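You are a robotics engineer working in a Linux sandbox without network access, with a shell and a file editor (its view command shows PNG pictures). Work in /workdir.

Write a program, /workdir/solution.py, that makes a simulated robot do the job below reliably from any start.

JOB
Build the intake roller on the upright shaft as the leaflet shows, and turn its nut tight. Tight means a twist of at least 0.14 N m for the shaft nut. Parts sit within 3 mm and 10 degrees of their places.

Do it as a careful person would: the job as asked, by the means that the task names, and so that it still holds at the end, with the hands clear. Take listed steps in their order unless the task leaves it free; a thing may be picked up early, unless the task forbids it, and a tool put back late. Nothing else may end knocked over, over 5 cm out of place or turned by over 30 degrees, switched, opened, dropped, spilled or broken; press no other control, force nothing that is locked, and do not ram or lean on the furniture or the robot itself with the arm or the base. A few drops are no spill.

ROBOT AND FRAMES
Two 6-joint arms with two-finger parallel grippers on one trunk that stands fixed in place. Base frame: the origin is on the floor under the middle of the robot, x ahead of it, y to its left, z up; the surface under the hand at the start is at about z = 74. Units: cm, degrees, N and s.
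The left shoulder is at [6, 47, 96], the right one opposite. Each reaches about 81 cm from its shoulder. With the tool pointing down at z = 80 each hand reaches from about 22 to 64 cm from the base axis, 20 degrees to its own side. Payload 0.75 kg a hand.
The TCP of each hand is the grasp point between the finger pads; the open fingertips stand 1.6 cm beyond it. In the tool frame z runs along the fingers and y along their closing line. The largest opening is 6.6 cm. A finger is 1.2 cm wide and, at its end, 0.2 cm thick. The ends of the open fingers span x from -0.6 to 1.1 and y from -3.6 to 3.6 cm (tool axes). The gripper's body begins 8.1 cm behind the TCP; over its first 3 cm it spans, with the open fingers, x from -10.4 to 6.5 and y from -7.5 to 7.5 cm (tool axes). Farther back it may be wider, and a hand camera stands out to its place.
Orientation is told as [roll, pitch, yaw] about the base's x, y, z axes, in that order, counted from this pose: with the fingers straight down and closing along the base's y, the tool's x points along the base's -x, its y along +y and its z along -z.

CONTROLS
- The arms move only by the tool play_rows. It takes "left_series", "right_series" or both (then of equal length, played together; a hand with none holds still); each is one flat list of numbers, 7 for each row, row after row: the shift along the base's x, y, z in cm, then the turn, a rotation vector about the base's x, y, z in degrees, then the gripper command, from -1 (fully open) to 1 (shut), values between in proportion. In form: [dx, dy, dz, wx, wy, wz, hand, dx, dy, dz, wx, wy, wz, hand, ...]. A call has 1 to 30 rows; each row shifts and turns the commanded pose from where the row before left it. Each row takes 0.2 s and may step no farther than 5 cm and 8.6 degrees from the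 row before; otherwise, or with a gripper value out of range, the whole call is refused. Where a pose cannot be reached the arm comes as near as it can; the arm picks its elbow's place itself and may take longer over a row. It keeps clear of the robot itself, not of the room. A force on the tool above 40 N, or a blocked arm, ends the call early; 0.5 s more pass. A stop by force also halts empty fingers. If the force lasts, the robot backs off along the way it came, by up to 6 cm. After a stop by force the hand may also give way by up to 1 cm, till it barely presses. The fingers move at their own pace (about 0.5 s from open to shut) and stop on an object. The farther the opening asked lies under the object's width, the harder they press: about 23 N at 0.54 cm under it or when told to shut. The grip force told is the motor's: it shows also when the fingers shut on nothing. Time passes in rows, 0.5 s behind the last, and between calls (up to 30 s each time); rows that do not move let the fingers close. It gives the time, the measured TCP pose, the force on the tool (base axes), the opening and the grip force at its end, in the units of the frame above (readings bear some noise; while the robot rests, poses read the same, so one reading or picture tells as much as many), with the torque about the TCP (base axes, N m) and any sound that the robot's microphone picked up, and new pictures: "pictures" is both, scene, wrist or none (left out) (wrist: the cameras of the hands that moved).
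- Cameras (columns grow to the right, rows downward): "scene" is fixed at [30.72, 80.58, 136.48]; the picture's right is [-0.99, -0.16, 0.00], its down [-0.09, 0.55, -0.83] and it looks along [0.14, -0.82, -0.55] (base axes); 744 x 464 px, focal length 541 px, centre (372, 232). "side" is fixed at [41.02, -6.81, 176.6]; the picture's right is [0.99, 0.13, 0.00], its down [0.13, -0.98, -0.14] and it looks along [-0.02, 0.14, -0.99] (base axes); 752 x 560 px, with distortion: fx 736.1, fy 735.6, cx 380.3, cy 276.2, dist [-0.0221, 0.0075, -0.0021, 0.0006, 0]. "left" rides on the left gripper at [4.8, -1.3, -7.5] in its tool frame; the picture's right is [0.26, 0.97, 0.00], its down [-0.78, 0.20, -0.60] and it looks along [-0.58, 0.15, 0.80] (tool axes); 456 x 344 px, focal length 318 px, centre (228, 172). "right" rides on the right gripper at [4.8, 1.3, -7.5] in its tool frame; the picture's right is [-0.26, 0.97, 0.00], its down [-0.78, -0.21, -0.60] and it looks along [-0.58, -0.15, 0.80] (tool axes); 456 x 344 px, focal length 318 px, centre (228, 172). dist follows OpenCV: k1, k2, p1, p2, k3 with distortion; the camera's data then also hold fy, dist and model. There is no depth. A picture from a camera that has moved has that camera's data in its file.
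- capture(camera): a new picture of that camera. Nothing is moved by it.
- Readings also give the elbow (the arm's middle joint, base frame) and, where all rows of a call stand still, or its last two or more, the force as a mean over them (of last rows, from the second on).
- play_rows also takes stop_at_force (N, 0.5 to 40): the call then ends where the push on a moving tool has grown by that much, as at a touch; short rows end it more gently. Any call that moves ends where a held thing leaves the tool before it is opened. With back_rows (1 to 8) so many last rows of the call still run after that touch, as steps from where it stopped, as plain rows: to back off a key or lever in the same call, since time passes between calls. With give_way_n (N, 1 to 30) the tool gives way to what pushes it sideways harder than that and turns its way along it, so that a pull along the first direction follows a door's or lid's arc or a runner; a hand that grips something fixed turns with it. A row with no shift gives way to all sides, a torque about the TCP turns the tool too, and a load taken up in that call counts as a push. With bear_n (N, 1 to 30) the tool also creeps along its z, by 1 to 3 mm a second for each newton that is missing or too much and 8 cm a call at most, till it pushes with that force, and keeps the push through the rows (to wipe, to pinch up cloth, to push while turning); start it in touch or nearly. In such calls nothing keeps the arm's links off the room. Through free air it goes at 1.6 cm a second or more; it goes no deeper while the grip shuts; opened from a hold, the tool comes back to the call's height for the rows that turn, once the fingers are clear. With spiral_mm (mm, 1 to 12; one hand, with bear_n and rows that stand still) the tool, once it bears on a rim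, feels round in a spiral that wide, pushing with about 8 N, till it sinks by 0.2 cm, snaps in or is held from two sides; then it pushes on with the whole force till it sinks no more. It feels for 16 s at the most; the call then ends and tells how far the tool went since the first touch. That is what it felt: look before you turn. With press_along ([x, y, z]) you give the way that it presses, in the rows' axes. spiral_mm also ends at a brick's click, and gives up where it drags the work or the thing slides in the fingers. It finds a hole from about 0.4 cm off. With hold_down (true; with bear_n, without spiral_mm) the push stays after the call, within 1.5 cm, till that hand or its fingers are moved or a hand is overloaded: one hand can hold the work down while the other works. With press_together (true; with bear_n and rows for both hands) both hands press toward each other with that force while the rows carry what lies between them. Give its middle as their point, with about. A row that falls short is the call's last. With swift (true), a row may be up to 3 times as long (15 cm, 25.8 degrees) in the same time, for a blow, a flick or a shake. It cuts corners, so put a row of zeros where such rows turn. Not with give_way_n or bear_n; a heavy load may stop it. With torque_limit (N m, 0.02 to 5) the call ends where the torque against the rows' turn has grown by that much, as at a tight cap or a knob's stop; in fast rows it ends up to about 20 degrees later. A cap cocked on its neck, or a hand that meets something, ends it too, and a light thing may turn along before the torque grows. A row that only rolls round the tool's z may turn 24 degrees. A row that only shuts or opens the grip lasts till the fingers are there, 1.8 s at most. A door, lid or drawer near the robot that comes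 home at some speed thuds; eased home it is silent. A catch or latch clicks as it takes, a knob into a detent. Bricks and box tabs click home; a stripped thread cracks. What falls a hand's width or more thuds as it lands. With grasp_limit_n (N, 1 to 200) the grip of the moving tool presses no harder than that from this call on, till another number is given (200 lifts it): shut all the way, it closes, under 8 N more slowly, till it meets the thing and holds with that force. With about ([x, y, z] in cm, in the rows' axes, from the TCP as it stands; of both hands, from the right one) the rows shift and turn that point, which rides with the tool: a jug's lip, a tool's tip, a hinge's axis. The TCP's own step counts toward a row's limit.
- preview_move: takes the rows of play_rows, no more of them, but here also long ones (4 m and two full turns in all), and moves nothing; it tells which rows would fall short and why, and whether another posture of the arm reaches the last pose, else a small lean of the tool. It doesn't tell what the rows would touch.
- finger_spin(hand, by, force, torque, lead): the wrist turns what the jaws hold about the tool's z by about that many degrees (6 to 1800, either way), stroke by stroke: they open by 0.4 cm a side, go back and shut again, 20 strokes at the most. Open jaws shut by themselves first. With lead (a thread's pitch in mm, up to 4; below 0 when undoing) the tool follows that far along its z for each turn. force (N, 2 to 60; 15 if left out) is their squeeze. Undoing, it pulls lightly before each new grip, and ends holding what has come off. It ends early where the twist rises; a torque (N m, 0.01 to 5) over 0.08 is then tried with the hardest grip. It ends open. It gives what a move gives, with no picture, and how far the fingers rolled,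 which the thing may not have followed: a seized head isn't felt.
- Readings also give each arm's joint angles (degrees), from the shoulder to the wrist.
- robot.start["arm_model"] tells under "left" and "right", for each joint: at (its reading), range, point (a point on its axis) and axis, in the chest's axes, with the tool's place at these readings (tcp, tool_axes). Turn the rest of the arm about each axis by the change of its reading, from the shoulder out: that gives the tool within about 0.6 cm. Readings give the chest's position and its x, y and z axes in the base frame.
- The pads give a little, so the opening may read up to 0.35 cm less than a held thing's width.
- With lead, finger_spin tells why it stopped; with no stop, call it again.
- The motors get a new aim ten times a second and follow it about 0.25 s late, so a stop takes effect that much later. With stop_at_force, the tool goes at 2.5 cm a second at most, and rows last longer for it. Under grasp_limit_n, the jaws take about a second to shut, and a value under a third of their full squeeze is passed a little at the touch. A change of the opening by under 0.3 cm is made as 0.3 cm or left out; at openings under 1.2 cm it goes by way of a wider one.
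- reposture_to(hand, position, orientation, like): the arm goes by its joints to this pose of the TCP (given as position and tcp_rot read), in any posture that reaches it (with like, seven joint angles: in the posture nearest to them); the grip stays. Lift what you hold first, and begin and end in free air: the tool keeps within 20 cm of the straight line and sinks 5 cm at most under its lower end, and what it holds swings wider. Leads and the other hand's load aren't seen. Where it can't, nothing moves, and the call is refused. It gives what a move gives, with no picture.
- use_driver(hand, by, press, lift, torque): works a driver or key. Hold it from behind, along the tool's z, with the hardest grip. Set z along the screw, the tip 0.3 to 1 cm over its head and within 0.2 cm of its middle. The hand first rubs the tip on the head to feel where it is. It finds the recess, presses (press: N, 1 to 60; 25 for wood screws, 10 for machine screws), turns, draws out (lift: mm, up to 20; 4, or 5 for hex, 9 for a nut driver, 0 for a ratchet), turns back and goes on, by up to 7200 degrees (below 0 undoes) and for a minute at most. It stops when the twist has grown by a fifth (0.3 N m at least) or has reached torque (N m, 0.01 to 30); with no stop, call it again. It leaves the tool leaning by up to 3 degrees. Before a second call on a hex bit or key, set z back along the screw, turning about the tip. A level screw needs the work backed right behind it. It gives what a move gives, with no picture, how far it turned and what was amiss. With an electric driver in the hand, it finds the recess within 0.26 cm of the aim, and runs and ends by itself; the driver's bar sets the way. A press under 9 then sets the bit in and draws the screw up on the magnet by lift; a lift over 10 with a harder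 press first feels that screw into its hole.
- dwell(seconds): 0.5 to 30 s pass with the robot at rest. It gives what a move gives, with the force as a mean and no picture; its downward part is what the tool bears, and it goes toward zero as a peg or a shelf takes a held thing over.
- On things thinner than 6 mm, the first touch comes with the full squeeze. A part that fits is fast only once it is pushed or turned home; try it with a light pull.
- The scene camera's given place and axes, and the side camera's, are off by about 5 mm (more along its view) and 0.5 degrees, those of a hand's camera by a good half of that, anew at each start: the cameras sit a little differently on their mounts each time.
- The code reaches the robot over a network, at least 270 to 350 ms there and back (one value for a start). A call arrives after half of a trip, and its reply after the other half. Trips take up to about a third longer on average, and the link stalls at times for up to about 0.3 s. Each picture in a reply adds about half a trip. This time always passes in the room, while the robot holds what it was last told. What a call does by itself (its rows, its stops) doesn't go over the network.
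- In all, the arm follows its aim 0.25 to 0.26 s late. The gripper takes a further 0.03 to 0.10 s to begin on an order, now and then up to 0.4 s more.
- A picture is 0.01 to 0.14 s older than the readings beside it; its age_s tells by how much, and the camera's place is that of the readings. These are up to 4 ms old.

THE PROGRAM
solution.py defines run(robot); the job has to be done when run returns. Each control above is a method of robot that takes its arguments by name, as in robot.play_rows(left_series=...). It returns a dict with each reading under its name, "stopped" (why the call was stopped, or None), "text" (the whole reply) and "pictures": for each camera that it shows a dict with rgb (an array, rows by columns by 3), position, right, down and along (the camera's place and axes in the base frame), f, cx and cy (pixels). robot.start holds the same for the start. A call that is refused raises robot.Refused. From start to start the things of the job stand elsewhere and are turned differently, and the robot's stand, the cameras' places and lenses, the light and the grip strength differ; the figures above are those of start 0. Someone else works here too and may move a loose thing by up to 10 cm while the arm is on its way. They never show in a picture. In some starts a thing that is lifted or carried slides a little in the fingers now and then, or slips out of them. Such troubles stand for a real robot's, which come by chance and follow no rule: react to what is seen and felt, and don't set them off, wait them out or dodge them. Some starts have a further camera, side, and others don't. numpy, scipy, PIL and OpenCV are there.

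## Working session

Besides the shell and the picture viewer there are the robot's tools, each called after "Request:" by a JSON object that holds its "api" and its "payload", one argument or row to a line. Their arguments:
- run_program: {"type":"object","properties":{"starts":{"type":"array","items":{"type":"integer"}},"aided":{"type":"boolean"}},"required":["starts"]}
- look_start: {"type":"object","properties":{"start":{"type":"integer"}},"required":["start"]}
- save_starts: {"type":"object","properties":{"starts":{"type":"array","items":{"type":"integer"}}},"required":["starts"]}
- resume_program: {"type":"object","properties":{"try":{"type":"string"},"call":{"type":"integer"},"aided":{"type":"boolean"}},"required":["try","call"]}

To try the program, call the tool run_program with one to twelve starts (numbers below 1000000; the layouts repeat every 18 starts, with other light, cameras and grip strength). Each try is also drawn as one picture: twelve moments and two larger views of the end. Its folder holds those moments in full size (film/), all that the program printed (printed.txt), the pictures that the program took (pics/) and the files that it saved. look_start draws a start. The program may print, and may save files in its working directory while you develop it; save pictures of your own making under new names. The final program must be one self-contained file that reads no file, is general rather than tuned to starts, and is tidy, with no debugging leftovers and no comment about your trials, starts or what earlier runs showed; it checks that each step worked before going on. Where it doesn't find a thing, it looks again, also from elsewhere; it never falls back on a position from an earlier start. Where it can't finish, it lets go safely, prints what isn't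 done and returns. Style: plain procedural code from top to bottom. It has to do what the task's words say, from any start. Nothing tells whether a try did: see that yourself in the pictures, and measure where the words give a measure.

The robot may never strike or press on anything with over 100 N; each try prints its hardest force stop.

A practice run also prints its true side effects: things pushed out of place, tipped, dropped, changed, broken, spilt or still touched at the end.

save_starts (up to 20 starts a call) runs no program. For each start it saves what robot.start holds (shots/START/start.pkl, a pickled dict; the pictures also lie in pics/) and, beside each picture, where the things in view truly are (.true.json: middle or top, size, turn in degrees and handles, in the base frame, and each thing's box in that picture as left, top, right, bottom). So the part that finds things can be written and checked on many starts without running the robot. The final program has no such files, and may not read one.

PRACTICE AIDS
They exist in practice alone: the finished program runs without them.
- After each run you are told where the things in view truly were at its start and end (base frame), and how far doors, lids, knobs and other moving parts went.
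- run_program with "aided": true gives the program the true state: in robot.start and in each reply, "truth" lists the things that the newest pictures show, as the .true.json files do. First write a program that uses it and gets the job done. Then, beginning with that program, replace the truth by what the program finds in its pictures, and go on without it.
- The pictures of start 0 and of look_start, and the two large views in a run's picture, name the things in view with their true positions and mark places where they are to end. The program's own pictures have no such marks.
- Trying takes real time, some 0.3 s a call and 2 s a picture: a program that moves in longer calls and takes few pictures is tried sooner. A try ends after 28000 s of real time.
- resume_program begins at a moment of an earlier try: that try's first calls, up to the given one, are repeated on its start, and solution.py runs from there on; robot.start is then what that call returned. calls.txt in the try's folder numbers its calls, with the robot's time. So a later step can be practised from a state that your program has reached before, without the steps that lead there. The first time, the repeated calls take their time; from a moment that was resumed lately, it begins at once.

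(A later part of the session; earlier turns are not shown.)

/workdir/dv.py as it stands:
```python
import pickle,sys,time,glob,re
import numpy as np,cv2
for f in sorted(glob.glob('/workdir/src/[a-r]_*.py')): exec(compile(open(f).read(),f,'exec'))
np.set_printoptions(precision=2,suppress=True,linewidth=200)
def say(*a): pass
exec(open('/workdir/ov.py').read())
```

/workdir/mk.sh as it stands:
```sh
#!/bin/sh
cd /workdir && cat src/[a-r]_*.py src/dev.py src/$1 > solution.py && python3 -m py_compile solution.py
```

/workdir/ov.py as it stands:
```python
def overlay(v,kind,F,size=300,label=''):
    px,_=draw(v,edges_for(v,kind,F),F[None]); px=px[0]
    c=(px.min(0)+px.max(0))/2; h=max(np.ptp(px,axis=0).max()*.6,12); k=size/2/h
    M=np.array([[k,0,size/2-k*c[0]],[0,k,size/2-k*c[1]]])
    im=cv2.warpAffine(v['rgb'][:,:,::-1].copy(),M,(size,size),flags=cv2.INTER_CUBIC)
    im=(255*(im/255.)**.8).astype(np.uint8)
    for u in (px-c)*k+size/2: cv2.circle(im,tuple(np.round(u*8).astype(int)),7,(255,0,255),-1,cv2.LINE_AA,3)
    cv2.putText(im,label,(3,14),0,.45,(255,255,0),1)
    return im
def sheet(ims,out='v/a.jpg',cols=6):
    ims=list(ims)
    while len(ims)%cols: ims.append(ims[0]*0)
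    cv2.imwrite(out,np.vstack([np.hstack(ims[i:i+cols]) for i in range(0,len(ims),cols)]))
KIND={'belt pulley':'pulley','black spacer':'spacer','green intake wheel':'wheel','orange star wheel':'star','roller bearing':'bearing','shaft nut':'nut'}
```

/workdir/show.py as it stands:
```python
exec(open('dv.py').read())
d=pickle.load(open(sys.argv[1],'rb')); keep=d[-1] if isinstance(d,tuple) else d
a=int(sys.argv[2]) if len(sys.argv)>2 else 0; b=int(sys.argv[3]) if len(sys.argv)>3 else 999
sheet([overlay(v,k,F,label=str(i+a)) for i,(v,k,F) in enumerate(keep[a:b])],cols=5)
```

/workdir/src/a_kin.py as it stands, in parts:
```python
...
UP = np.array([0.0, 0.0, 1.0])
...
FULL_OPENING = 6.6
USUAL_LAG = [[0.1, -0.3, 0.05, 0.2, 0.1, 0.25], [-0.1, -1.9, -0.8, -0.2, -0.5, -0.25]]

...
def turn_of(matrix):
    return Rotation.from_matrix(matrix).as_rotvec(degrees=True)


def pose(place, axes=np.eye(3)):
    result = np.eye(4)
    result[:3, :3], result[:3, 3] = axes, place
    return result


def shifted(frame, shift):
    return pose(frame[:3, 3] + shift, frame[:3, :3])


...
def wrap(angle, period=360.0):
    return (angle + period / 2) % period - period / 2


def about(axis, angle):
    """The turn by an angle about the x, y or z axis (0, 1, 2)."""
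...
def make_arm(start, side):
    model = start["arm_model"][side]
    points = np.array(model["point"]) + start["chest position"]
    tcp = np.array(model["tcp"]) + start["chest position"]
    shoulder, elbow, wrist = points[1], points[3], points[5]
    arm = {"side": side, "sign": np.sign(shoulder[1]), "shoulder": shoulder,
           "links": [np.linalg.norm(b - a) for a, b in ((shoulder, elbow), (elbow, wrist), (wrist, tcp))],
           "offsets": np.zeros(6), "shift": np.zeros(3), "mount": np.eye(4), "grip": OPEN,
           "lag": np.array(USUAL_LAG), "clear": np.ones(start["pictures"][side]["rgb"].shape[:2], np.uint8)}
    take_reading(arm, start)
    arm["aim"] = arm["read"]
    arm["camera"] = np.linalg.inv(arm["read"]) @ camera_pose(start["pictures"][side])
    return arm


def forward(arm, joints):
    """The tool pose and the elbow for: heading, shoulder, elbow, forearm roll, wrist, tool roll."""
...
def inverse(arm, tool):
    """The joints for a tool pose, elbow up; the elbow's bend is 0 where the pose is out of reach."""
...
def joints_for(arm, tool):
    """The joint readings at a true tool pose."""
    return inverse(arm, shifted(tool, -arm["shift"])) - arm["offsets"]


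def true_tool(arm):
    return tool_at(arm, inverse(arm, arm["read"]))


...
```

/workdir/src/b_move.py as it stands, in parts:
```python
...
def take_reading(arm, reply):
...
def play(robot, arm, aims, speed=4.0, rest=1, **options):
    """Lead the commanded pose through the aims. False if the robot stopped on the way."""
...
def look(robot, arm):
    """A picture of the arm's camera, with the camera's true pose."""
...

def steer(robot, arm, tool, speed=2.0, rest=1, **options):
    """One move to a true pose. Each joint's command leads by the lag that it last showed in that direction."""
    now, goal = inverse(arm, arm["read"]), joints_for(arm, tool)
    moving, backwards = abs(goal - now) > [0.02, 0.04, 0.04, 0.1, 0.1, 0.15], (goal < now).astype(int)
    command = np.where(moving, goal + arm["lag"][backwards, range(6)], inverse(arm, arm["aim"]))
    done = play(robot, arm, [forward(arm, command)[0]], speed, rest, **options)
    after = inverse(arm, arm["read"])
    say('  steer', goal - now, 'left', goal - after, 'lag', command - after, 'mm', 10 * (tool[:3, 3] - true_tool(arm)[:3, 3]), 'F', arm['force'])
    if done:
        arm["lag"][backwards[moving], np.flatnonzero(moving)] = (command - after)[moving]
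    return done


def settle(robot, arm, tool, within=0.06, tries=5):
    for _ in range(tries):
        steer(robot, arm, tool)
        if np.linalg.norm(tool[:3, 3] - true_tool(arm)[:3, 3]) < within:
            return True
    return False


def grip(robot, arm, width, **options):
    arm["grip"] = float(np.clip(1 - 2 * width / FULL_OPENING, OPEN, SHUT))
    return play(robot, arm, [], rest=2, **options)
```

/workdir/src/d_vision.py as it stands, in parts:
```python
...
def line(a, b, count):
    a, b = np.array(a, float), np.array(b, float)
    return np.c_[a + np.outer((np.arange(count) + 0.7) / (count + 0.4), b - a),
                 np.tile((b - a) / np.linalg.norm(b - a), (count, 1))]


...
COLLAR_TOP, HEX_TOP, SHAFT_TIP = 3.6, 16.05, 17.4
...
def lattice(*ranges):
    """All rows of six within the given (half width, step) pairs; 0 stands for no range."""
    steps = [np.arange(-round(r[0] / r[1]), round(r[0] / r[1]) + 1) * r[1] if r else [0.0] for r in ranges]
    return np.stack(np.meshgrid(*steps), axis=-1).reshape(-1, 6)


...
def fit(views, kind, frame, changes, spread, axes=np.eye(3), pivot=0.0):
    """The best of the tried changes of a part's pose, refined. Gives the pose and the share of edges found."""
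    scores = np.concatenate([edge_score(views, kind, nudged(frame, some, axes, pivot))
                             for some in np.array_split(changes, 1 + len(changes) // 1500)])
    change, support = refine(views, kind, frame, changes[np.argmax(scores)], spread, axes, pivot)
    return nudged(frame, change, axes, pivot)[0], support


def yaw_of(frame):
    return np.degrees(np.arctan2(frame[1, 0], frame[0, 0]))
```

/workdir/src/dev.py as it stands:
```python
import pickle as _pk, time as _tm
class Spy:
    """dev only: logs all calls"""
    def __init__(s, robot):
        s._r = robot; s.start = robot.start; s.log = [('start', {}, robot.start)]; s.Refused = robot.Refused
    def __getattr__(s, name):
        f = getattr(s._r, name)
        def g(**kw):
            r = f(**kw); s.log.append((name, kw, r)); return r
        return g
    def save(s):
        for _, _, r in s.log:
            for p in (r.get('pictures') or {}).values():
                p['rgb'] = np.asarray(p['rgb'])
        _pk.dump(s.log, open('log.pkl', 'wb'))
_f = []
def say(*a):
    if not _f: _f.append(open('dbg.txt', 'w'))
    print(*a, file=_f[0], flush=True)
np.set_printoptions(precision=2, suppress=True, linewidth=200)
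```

View /workdir/v/a.jpg

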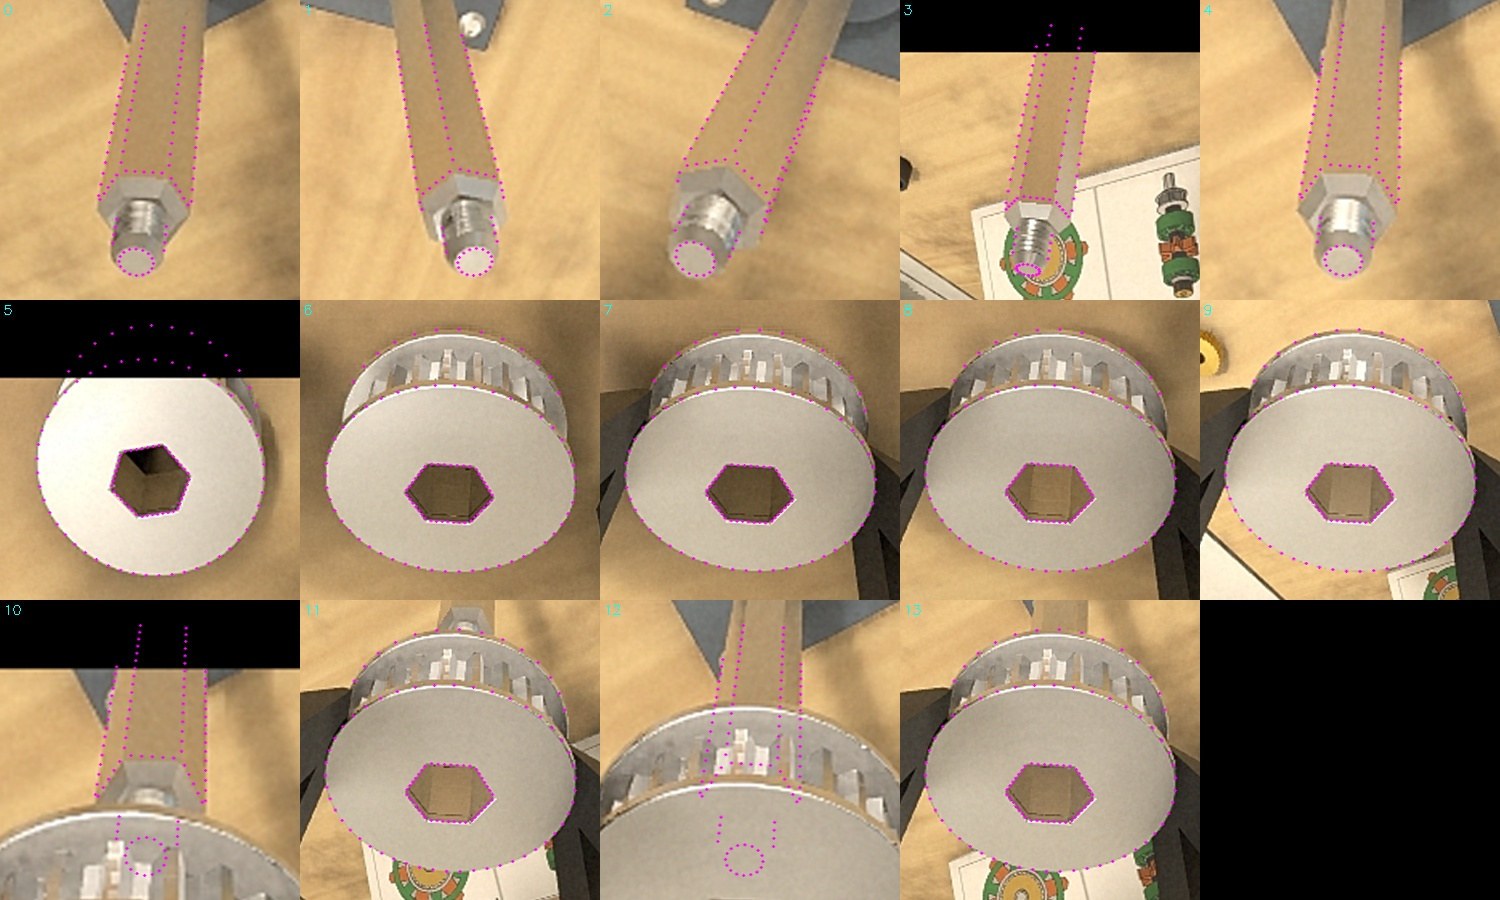

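```bash
cd /workdir && cat > src/t_e2.py <<'E'
def run(robot):
    robot = Spy(robot)
    arms, table, shaft, held, yaw, keep = _pk.load(open('/workdir/runs/009_start12/e1.pkl', 'rb'))
    arm = arms[0]; take_reading(arm, robot.start)
    u = inverse(arm, arm['aim'])
    play(robot, arm, [shifted(arm['aim'], 6 * UP)])
    u = inverse(arm, arm['aim']); rec = []
    for j, step in ((2, .15), (4, .2), (1, .2), (0, .06), (3, .2)):
        for k in [1] * 9 + [-1] * (12 if j != 1 else 16) + [1] * (3 if j != 1 else 7):
            u[j] += k * step
            play(robot, arm, [forward(arm, u)[0]], rest=1)
            rec.append((j, u.copy(), inverse(arm, arm['read']), np.delete(arm['angles'], 2), arm['read'][:3, 3]))
    _pk.dump(rec, open('rec.pkl', 'wb'))
E
./mk.sh t_e2.py
```

```text
(no output)
```

Request:
{"api": "resume_program", "payload": {
  "try": "009_start12",
  "call": 81
}}

```text
start 12: the program ran to its end; ended at 284 s after 129 calls; force stops 0; side effects: ir pulley is still touched; picture: runs/010_start12/film.png
truly, at the start (base frame, cm): belt pulley middle [35.7, 1.3, 74.8], turned -31.0 degrees; black spacer middle [57.8, -14.0, 74.8], turned -94.0 degrees; green intake wheel middle [42.0, 29.5, 75.0], turned -66.0 degrees; black spacer middle [55.8, 20.8, 74.8], turned 97.0 degrees; orange star wheel middle [30.9, 11.8, 74.7], turned -75.0 degrees; black spacer middle [50.6, 18.9, 74.8], turned -70.0 degrees; green intake wheel middle [29.0, 34.6, 75.0], turned 164.0 degrees; roller bearing middle [43.5, 18.2, 74.4], turned 5.0 degrees; shaft nut middle [39.0, -12.4, 74.7], turned 5.0 degrees; roller shaft middle [46.0, 8.0, 83.0], turned -90.0 degrees; output carrier middle [39.5, 46.0, 75.8], turned -50.0 degrees; cover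 nut middle [32.0, 50.0, 74.8], turned -90.0 degrees; worn wheel middle [43.0, -32.0, 75.7], turned -90.0 degrees; output bearing middle [40.0, 54.5, 74.5], turned -90.0 degrees
truly, at the end (base frame, cm): belt pulley middle [45.9, 7.9, 97.9], turned -31.0 degrees; black spacer middle [57.8, -14.0, 74.8], turned -94.0 degrees; green intake wheel middle [42.0, 29.5, 75.0], turned -66.0 degrees; black spacer middle [55.8, 20.8, 74.8], turned 97.0 degrees; orange star wheel middle [30.9, 11.8, 74.7], turned -75.0 degrees; black spacer middle [50.6, 18.9, 74.8], turned -70.0 degrees; green intake wheel middle [29.0, 34.6, 75.0], turned 164.0 degrees; roller bearing middle [43.5, 18.2, 74.4], turned 5.0 degrees; shaft nut middle [39.0, -12.4, 74.7], turned 5.0 degrees; roller shaft middle [46.0, 8.0, 83.0], turned -90.0 degrees; roller leaflet middle [72.2, 9.6, 87.3], turned -87.0 degrees; axle nut middle [47.0, -47.0, 82.4], turned -90.0 degrees; red fork leg middle [47.0, -49.2, 81.2], turned -89.0 degrees; worn wheel middle [43.0, -32.0, 75.7], turned -90.0 degrees; new wheel middle [47.0, -47.0, 78.9], turned -90.0 degrees
```

```bash
cd /workdir && cat > t9.py <<'E'
exec(open('dv.py').read())
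import matplotlib
E
python3 t9.py 2>&1 | tail -1; cat > plot.py <<'E'
import numpy as np,cv2
COL=[(0,0,200),(0,150,0),(200,0,0),(0,150,200),(180,0,180),(120,120,0),(0,0,0)]
def panel(series,title='',w=480,h=260,names=None):
    im=np.full((h,w,3),255,np.uint8)
    S=[(np.arange(len(s)),np.array(s,float)) if np.ndim(s[0])==0 else (np.array(s[0],float),np.array(s[1],float)) for s in series]
    x0,x1=min(s[0].min() for s in S),max(s[0].max() for s in S); y0,y1=min(s[1].min() for s in S),max(s[1].max() for s in S)
    if y1-y0<1e-9:y1+=1
    if x1-x0<1e-9:x1+=1
    X=lambda x:(45+(x-x0)/(x1-x0)*(w-55)); Y=lambda y:(h-20-(y-y0)/(y1-y0)*(h-40))
    for y in np.linspace(y0,y1,5): cv2.line(im,(45,int(Y(y))),(w-10,int(Y(y))),(225,)*3); cv2.putText(im,'%.2f'%y,(2,int(Y(y))+4),0,.35,(0,0,0))
    for x in np.linspace(x0,x1,5): cv2.putText(im,'%.1f'%x,(int(X(x))-14,h-5),0,.35,(0,0,0))
    for k,(x,y) in enumerate(S):
        p=np.c_[X(x),Y(y)].astype(np.int32); cv2.polylines(im,[p],False,COL[k%7],1,cv2.LINE_AA)
        for q in p: cv2.circle(im,tuple(map(int,q)),2,COL[k%7],-1)
        if names: cv2.putText(im,names[k],(180+45*k,12),0,.4,COL[k%7])
    cv2.putText(im,title,(45,12),0,.45,(0,0,0))
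    return im
E
cat > t9.py <<'E'
exec(open('dv.py').read()); from plot import *
rec=pickle.load(open('runs/010_start12/rec.pkl','rb'))
J=np.array([r[0] for r in rec]);U=np.array([r[1] for r in rec]);Q=np.array([r[2] for r in rec]);A=np.array([r[3] for r in rec])
ims=[]
for j in range(6):
    ims.append(panel([U[:,j]-U[0,j],Q[:,j]-U[0,j]],f'joint {j}',w=700,h=300))
sheet(ims,cols=2)
print(A[:3],Q[:3])
E
python3 t9.py
```

```text
ModuleNotFoundError: No module named 'matplotlib'
[[45.2 35.5 52.3 -2.7 82.4  3.6]
 [45.2 35.5 51.8 -2.7 82.9  3.5]
 [45.2 35.5 51.7 -2.7 82.9  3.5]] [[-45.2   46.67  41.17   2.69  82.31  -3.61]
 [-45.22  46.64  40.72   2.78  82.78  -3.53]
 [-45.25  46.66  40.66   2.78  82.82  -3.55]]
```

View /workdir/v/a.jpg

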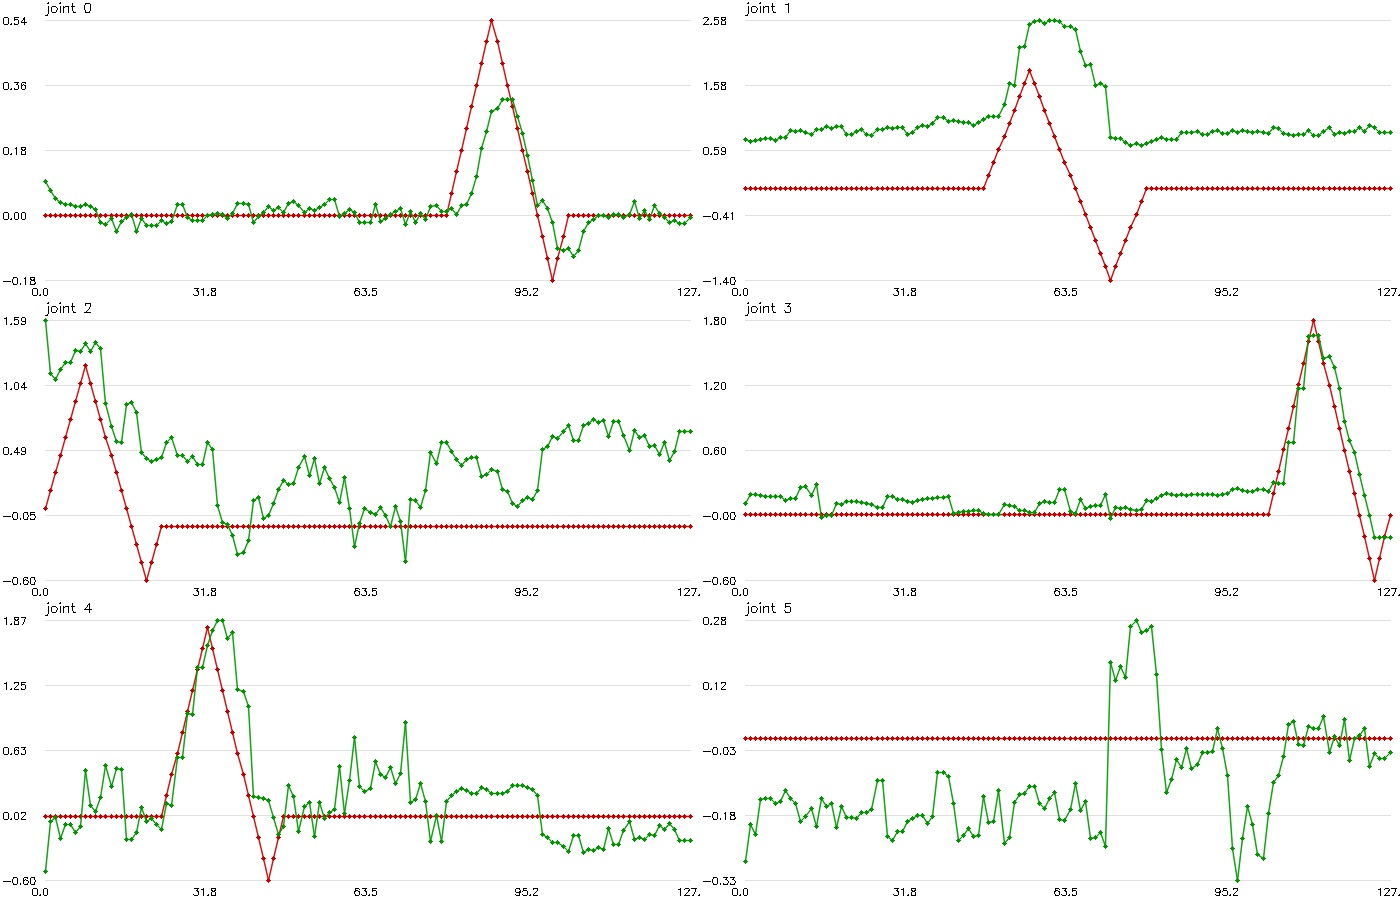

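```bash
cd /workdir && python3 - <<'E'
s=open('src/b_move.py').read()
a=s.index('def steer('); b=s.index('def settle(')
s=s[:a]+'''def steer(robot, arm, tool, speed=2.0, rest=1, learn=0.6, **options):
    """One move to a true pose. Each joint's command leads by the lag that it has shown in that direction."""
    now, goal = inverse(arm, arm["read"]), joints_for(arm, tool)
    forwards = np.clip(0.5 + (goal - now) / DEAD_BAND, 0, 1)
    arm["way"] = np.where(abs(goal - now) > DEAD_BAND / 2, forwards, arm["way"])
    command = goal + arm["way"] * arm["lag"][0] + (1 - arm["way"]) * arm["lag"][1]
    done = play(robot, arm, [forward(arm, command)[0]], speed, rest, **options)
    after = inverse(arm, arm["read"])
    say('  steer', goal - now, 'left', goal - after, 'mm', 10 * (tool[:3, 3] - true_tool(arm)[:3, 3]), 'F', arm['force'], done)
    if done:
        arm["lag"] += learn * np.clip(goal - after, -0.6, 0.6) * [arm["way"], 1 - arm["way"]]
    return done


'''+s[b:]
open('src/b_move.py','w').write(s)
s=open('src/a_kin.py').read()
s=s.replace('USUAL_LAG = [[0.1, -0.3, 0.05, 0.2, 0.1, 0.25], [-0.1, -1.9, -0.8, -0.2, -0.5, -0.25]]','''USUAL_LAG = [[0.08, -0.4, 0.05, 0.1, 0.1, 0.15], [-0.08, -2.0, -0.8, -0.1, -0.45, -0.15]]
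DEAD_BAND = np.array([0.08, 0.5, 0.8, 0.4, 0.6, 0.5])''').replace('"lag": np.array(USUAL_LAG),','"lag": np.array(USUAL_LAG), "way": np.full(6, 0.5),')
open('src/a_kin.py','w').write(s)
E
cat > src/t_e3.py <<'E'
def run(robot):
    robot = Spy(robot)
    arms, table, shaft, held, yaw, keep = _pk.load(open('/workdir/runs/009_start12/e1.pkl', 'rb'))
    arm = arms[0]; take_reading(arm, robot.start); keep = []
    arm['lag'] = np.array(USUAL_LAG); arm['way'] = np.array([.5, 1, 1, .5, 0, .5]); kind = 'pulley'
    def tool_for(z): return pose(shaft[:3, 3] + z * UP, about(2, yaw)) @ np.linalg.inv(held)
    for up in (-.3, -.8, -1.3, -1.8, -2.4, -3, -4, -5, -6, -7):
        say(up)
        steer(robot, arm, tool_for(SHAFT_TIP + up), learn=.5 if up > -1 else 0)
        if up in (-.8, -1.8, -3, -5, -7):
            v = look(robot, arm)
            f, sup = fit([v], kind, v['tool'] @ held, lattice((.3, .05), (.3, .05), 0, 0, 0, (6, 3)), [.5, .5, .3, 3, 3, 20], pivot=1.0)
            now = np.linalg.inv(v['tool']) @ f
            say('held', now[:3, 3] - held[:3, 3], 'turn', turn_of(now[:3, :3] @ held[:3, :3].T), sup, 'off', f[:3, 3] - shaft[:3, 3], f[:3, 2], wrap(yaw_of(f) - yaw_of(shaft), 60)); keep.append((v, kind, f))
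    grip(robot, arm, 5.2)
    say(robot.log[-1][2]['text'])
    keep.append((look(robot, arm), kind, pose(shaft[:3, 3] + COLLAR_TOP * UP, about(2, yaw))))
    steer(robot, arm, tool_for(SHAFT_TIP + 2), learn=0)
    keep.append((look(robot, arm), kind, pose(shaft[:3, 3] + COLLAR_TOP * UP, about(2, yaw))))
    _pk.dump((arms, table, shaft, held, yaw, keep), open('e1.pkl', 'wb'))
    say('calls', len(robot.log) - 1)
    robot.save()
E
./mk.sh t_e3.py
```

```text
(no output)
```

Request:
{"api": "resume_program", "payload": {
  "try": "009_start12",
  "call": 81
}}

```text
start 12: the program ran to its end; ended at 152 s after 19 calls; force stops 0; side effects: none; picture: runs/011_start12/film.png
truly, at the start (base frame, cm): belt pulley middle [35.7, 1.3, 74.8], turned -31.0 degrees; black spacer middle [57.8, -14.0, 74.8], turned -94.0 degrees; green intake wheel middle [42.0, 29.5, 75.0], turned -66.0 degrees; black spacer middle [55.8, 20.8, 74.8], turned 97.0 degrees; orange star wheel middle [30.9, 11.8, 74.7], turned -75.0 degrees; black spacer middle [50.6, 18.9, 74.8], turned -70.0 degrees; green intake wheel middle [29.0, 34.6, 75.0], turned 164.0 degrees; roller bearing middle [43.5, 18.2, 74.4], turned 5.0 degrees; shaft nut middle [39.0, -12.4, 74.7], turned 5.0 degrees; roller shaft middle [46.0, 8.0, 83.0], turned -90.0 degrees; output carrier middle [39.5, 46.0, 75.8], turned -50.0 degrees; cover nut middle [32.0, 50.0, 74.8], turned -90.0 degrees; worn wheel middle [43.0, -32.0, 75.7], turned -90.0 degrees; output bearing middle [40.0, 54.5, 74.5], turned -90.0 degrees
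truly, at the end (base frame, cm): belt pulley middle [46.0, 8.0, 78.4], turned -30.0 degrees; black spacer middle [57.8, -14.0, 74.8], turned -94.0 degrees; green intake wheel middle [42.0, 29.5, 75.0], turned -66.0 degrees; black spacer middle [55.8, 20.8, 74.8], turned 97.0 degrees; orange star wheel middle [30.9, 11.8, 74.7], turned -75.0 degrees; black spacer middle [50.6, 18.9, 74.8], turned -70.0 degrees; green intake wheel middle [29.0, 34.6, 75.0], turned 164.0 degrees; roller bearing middle [43.5, 18.2, 74.4], turned 5.0 degrees; shaft nut middle [39.0, -12.4, 74.7], turned 5.0 degrees; roller shaft middle [46.0, 8.0, 83.0], turned -90.0 degrees; roller leaflet middle [72.2, 9.6, 87.3], turned -87.0 degrees; axle nut middle [47.0, -47.0, 82.4], turned -90.0 degrees; red fork leg middle [47.0, -49.2, 81.2], turned -89.0 degrees; worn wheel middle [43.0, -32.0, 75.7], turned -90.0 degrees; new wheel middle [47.0, -47.0, 78.9], turned -90.0 degrees; output carrier middle [39.5, 46.0, 75.8], turned -50.0 degrees
```

```bash
cd /workdir && cat runs/011_start12/dbg.txt | cut -c1-200;python3 show.py runs/011_start12/e1.pkl
```

```text
-0.3
  steer [ 0.01  0.18  0.26 -0.28 -0.6   0.21] left [-0.    0.12 -0.41 -0.01  0.45  0.25] mm [ 0.04 -0.11  0.98] F [ 1.  -1.   1.9] True
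-0.8
  steer [-0.    0.29  0.25 -0.01 -0.38  0.25] left [-0.   -0.11  0.23 -0.03 -0.15 -0.13] mm [-0.37  0.18 -0.12] F [ 1.1 -1.6  2.6] True
held [ 0.01  0.   -0.02] turn [ 0.02  0.02 -0.01] 0.8543689320388349 off [ 0.05 -0.06 16.58] [ 0. -0.  1.] -0.12654489516541645
-1.3
  steer [-0.    0.1   0.75 -0.03 -0.88 -0.12] left [ 0.02 -0.22  0.35 -0.04 -0.27 -0.07] mm [-0.3   0.36  0.28] F [ 0.4 -0.2  2. ] True
-1.8
  steer [ 0.02 -0.02  0.96 -0.04 -1.08 -0.07] left [ 0.   -0.04 -0.04 -0.05 -0.05 -0.04] mm [ 0.16 -0.38  0.68] F [1.  0.3 1.1] True
held [ 0.01 -0.   -0.02] turn [ 0.09 -0.    0.31] 0.8932038834951457 off [ 0.02  0.01 15.5 ] [ 0. -0.  1.] -0.4337726735499814
-2.4
  steer [ 0.    0.21  0.63 -0.05 -0.97 -0.04] left [ 0.03 -0.03  0.06 -0.05 -0.16 -0.07] mm [ 0.33 -0.11  0.08] F [-0.6 -0.9  1.9] True
-3
  steer [ 0.03  0.25  0.72 -0.05 -1.11 -0.07] left [ 0.01 -0.12  0.19 -0.06 -0.21 -0.06] mm [-0.12 -0.04  0.18] F [-0.1 -0.7  1.8] True
held [-0.    0.   -0.01] turn [-0.16 -0.18 -0.42] 0.8269230769230769 off [ 0.05 -0.04 14.36] [-0. -0.  1.] 0.3347756282334693
-4
  steer [ 0.01  0.42  1.14 -0.07 -1.69 -0.05] left [ 0.02 -0.09  0.18 -0.08 -0.11 -0.07] mm [-0.29  0.19 -0.03] F [ 0.7 -0.7  1.9] True
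-5
  steer [ 0.02  0.48  1.13 -0.08 -1.64 -0.07] left [-0.01 -0.07 -0.04 -0.    0.09 -0.07] mm [-0.08 -0.08  0.85] F [ 1.4 -0.7  2.4] True
held [ 0.    0.   -0.01] turn [0.29 0.03 0.64] 0.6504854368932039 off [ 0.04 -0.03 12.27] [0. 0. 1.] -0.734647239216784
-6
  steer [-0.01  0.5   0.88  0.   -1.5  -0.08] left [ 0.01 -0.02 -0.1  -0.04  0.1   0.03] mm [ 0.14 -0.15  0.75] F [ 0.6 -0.7  1.7] True
-7
  steer [ 0.01  0.65  0.68 -0.04 -1.35  0.03] left [-0.01 -0.08  0.07 -0.08 -0.12  0.17] mm [-0.13 -0.4   0.45] F [ 0.9 -1.4  1.9] True
held [ 0.    0.   -0.02] turn [-0.25 -0.1  -2.49] 0.6442307692307693 off [ 0.05 -0.02 10.32] [0. 0. 1.] 2.5821827288640122
time: 147.8
left_position: [45.87, 7.98, 86.17]
left_tcp_rot: [1.7, -11.0, -42.6]
left_ft_force: [2.5, -0.5, 1.7]
left_mean force: [1.27, -1.36, 1.68]
left_moment: [0.05, 0.13, 0.02]
left_width: 5.24
left_gripper_force: 0.1
left_joint angles: [45.2, 39.3, 0.0, 69.5, -2.6, 60.3, 3.8]
left_elbow: [22.61, 30.29, 115.41]
right_position: [21.97, -38.0, 105.62]
right_tcp_rot: [-0.4, 0.8, 0.2]
right_ft_force: [-0.4, 0.7, 0.1]
right_mean force: [0.12, 0.2, 0.13]
right_moment: [0.01, -0.02, -0.01]
right_width: 6.6
right_gripper_force: 0.1
right_joint angles: [29.4, -33.0, 0.0, 120.8, 0.1, 93.1, 29.2]
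right_elbow: [-3.88, -52.6, 124.4]
left joints allow a turn about the tool's z of: [180.0, -170.0]
chest position: [-0.0, -0.01, 96.0]
chest axes: [[1.0, 0.0, 0.0], [0.0, 1.0, 0.0], [0.0, 0.0, 1.0]]
  steer [ -0.    -4.23 -10.64  -0.07  14.74   0.09] left [ 0.05 -0.22 -0.16  0.    0.04 -0.07] mm [0.69 0.02 3.09] F [ 0.6 -1.3 -3.6] True
calls 19
```

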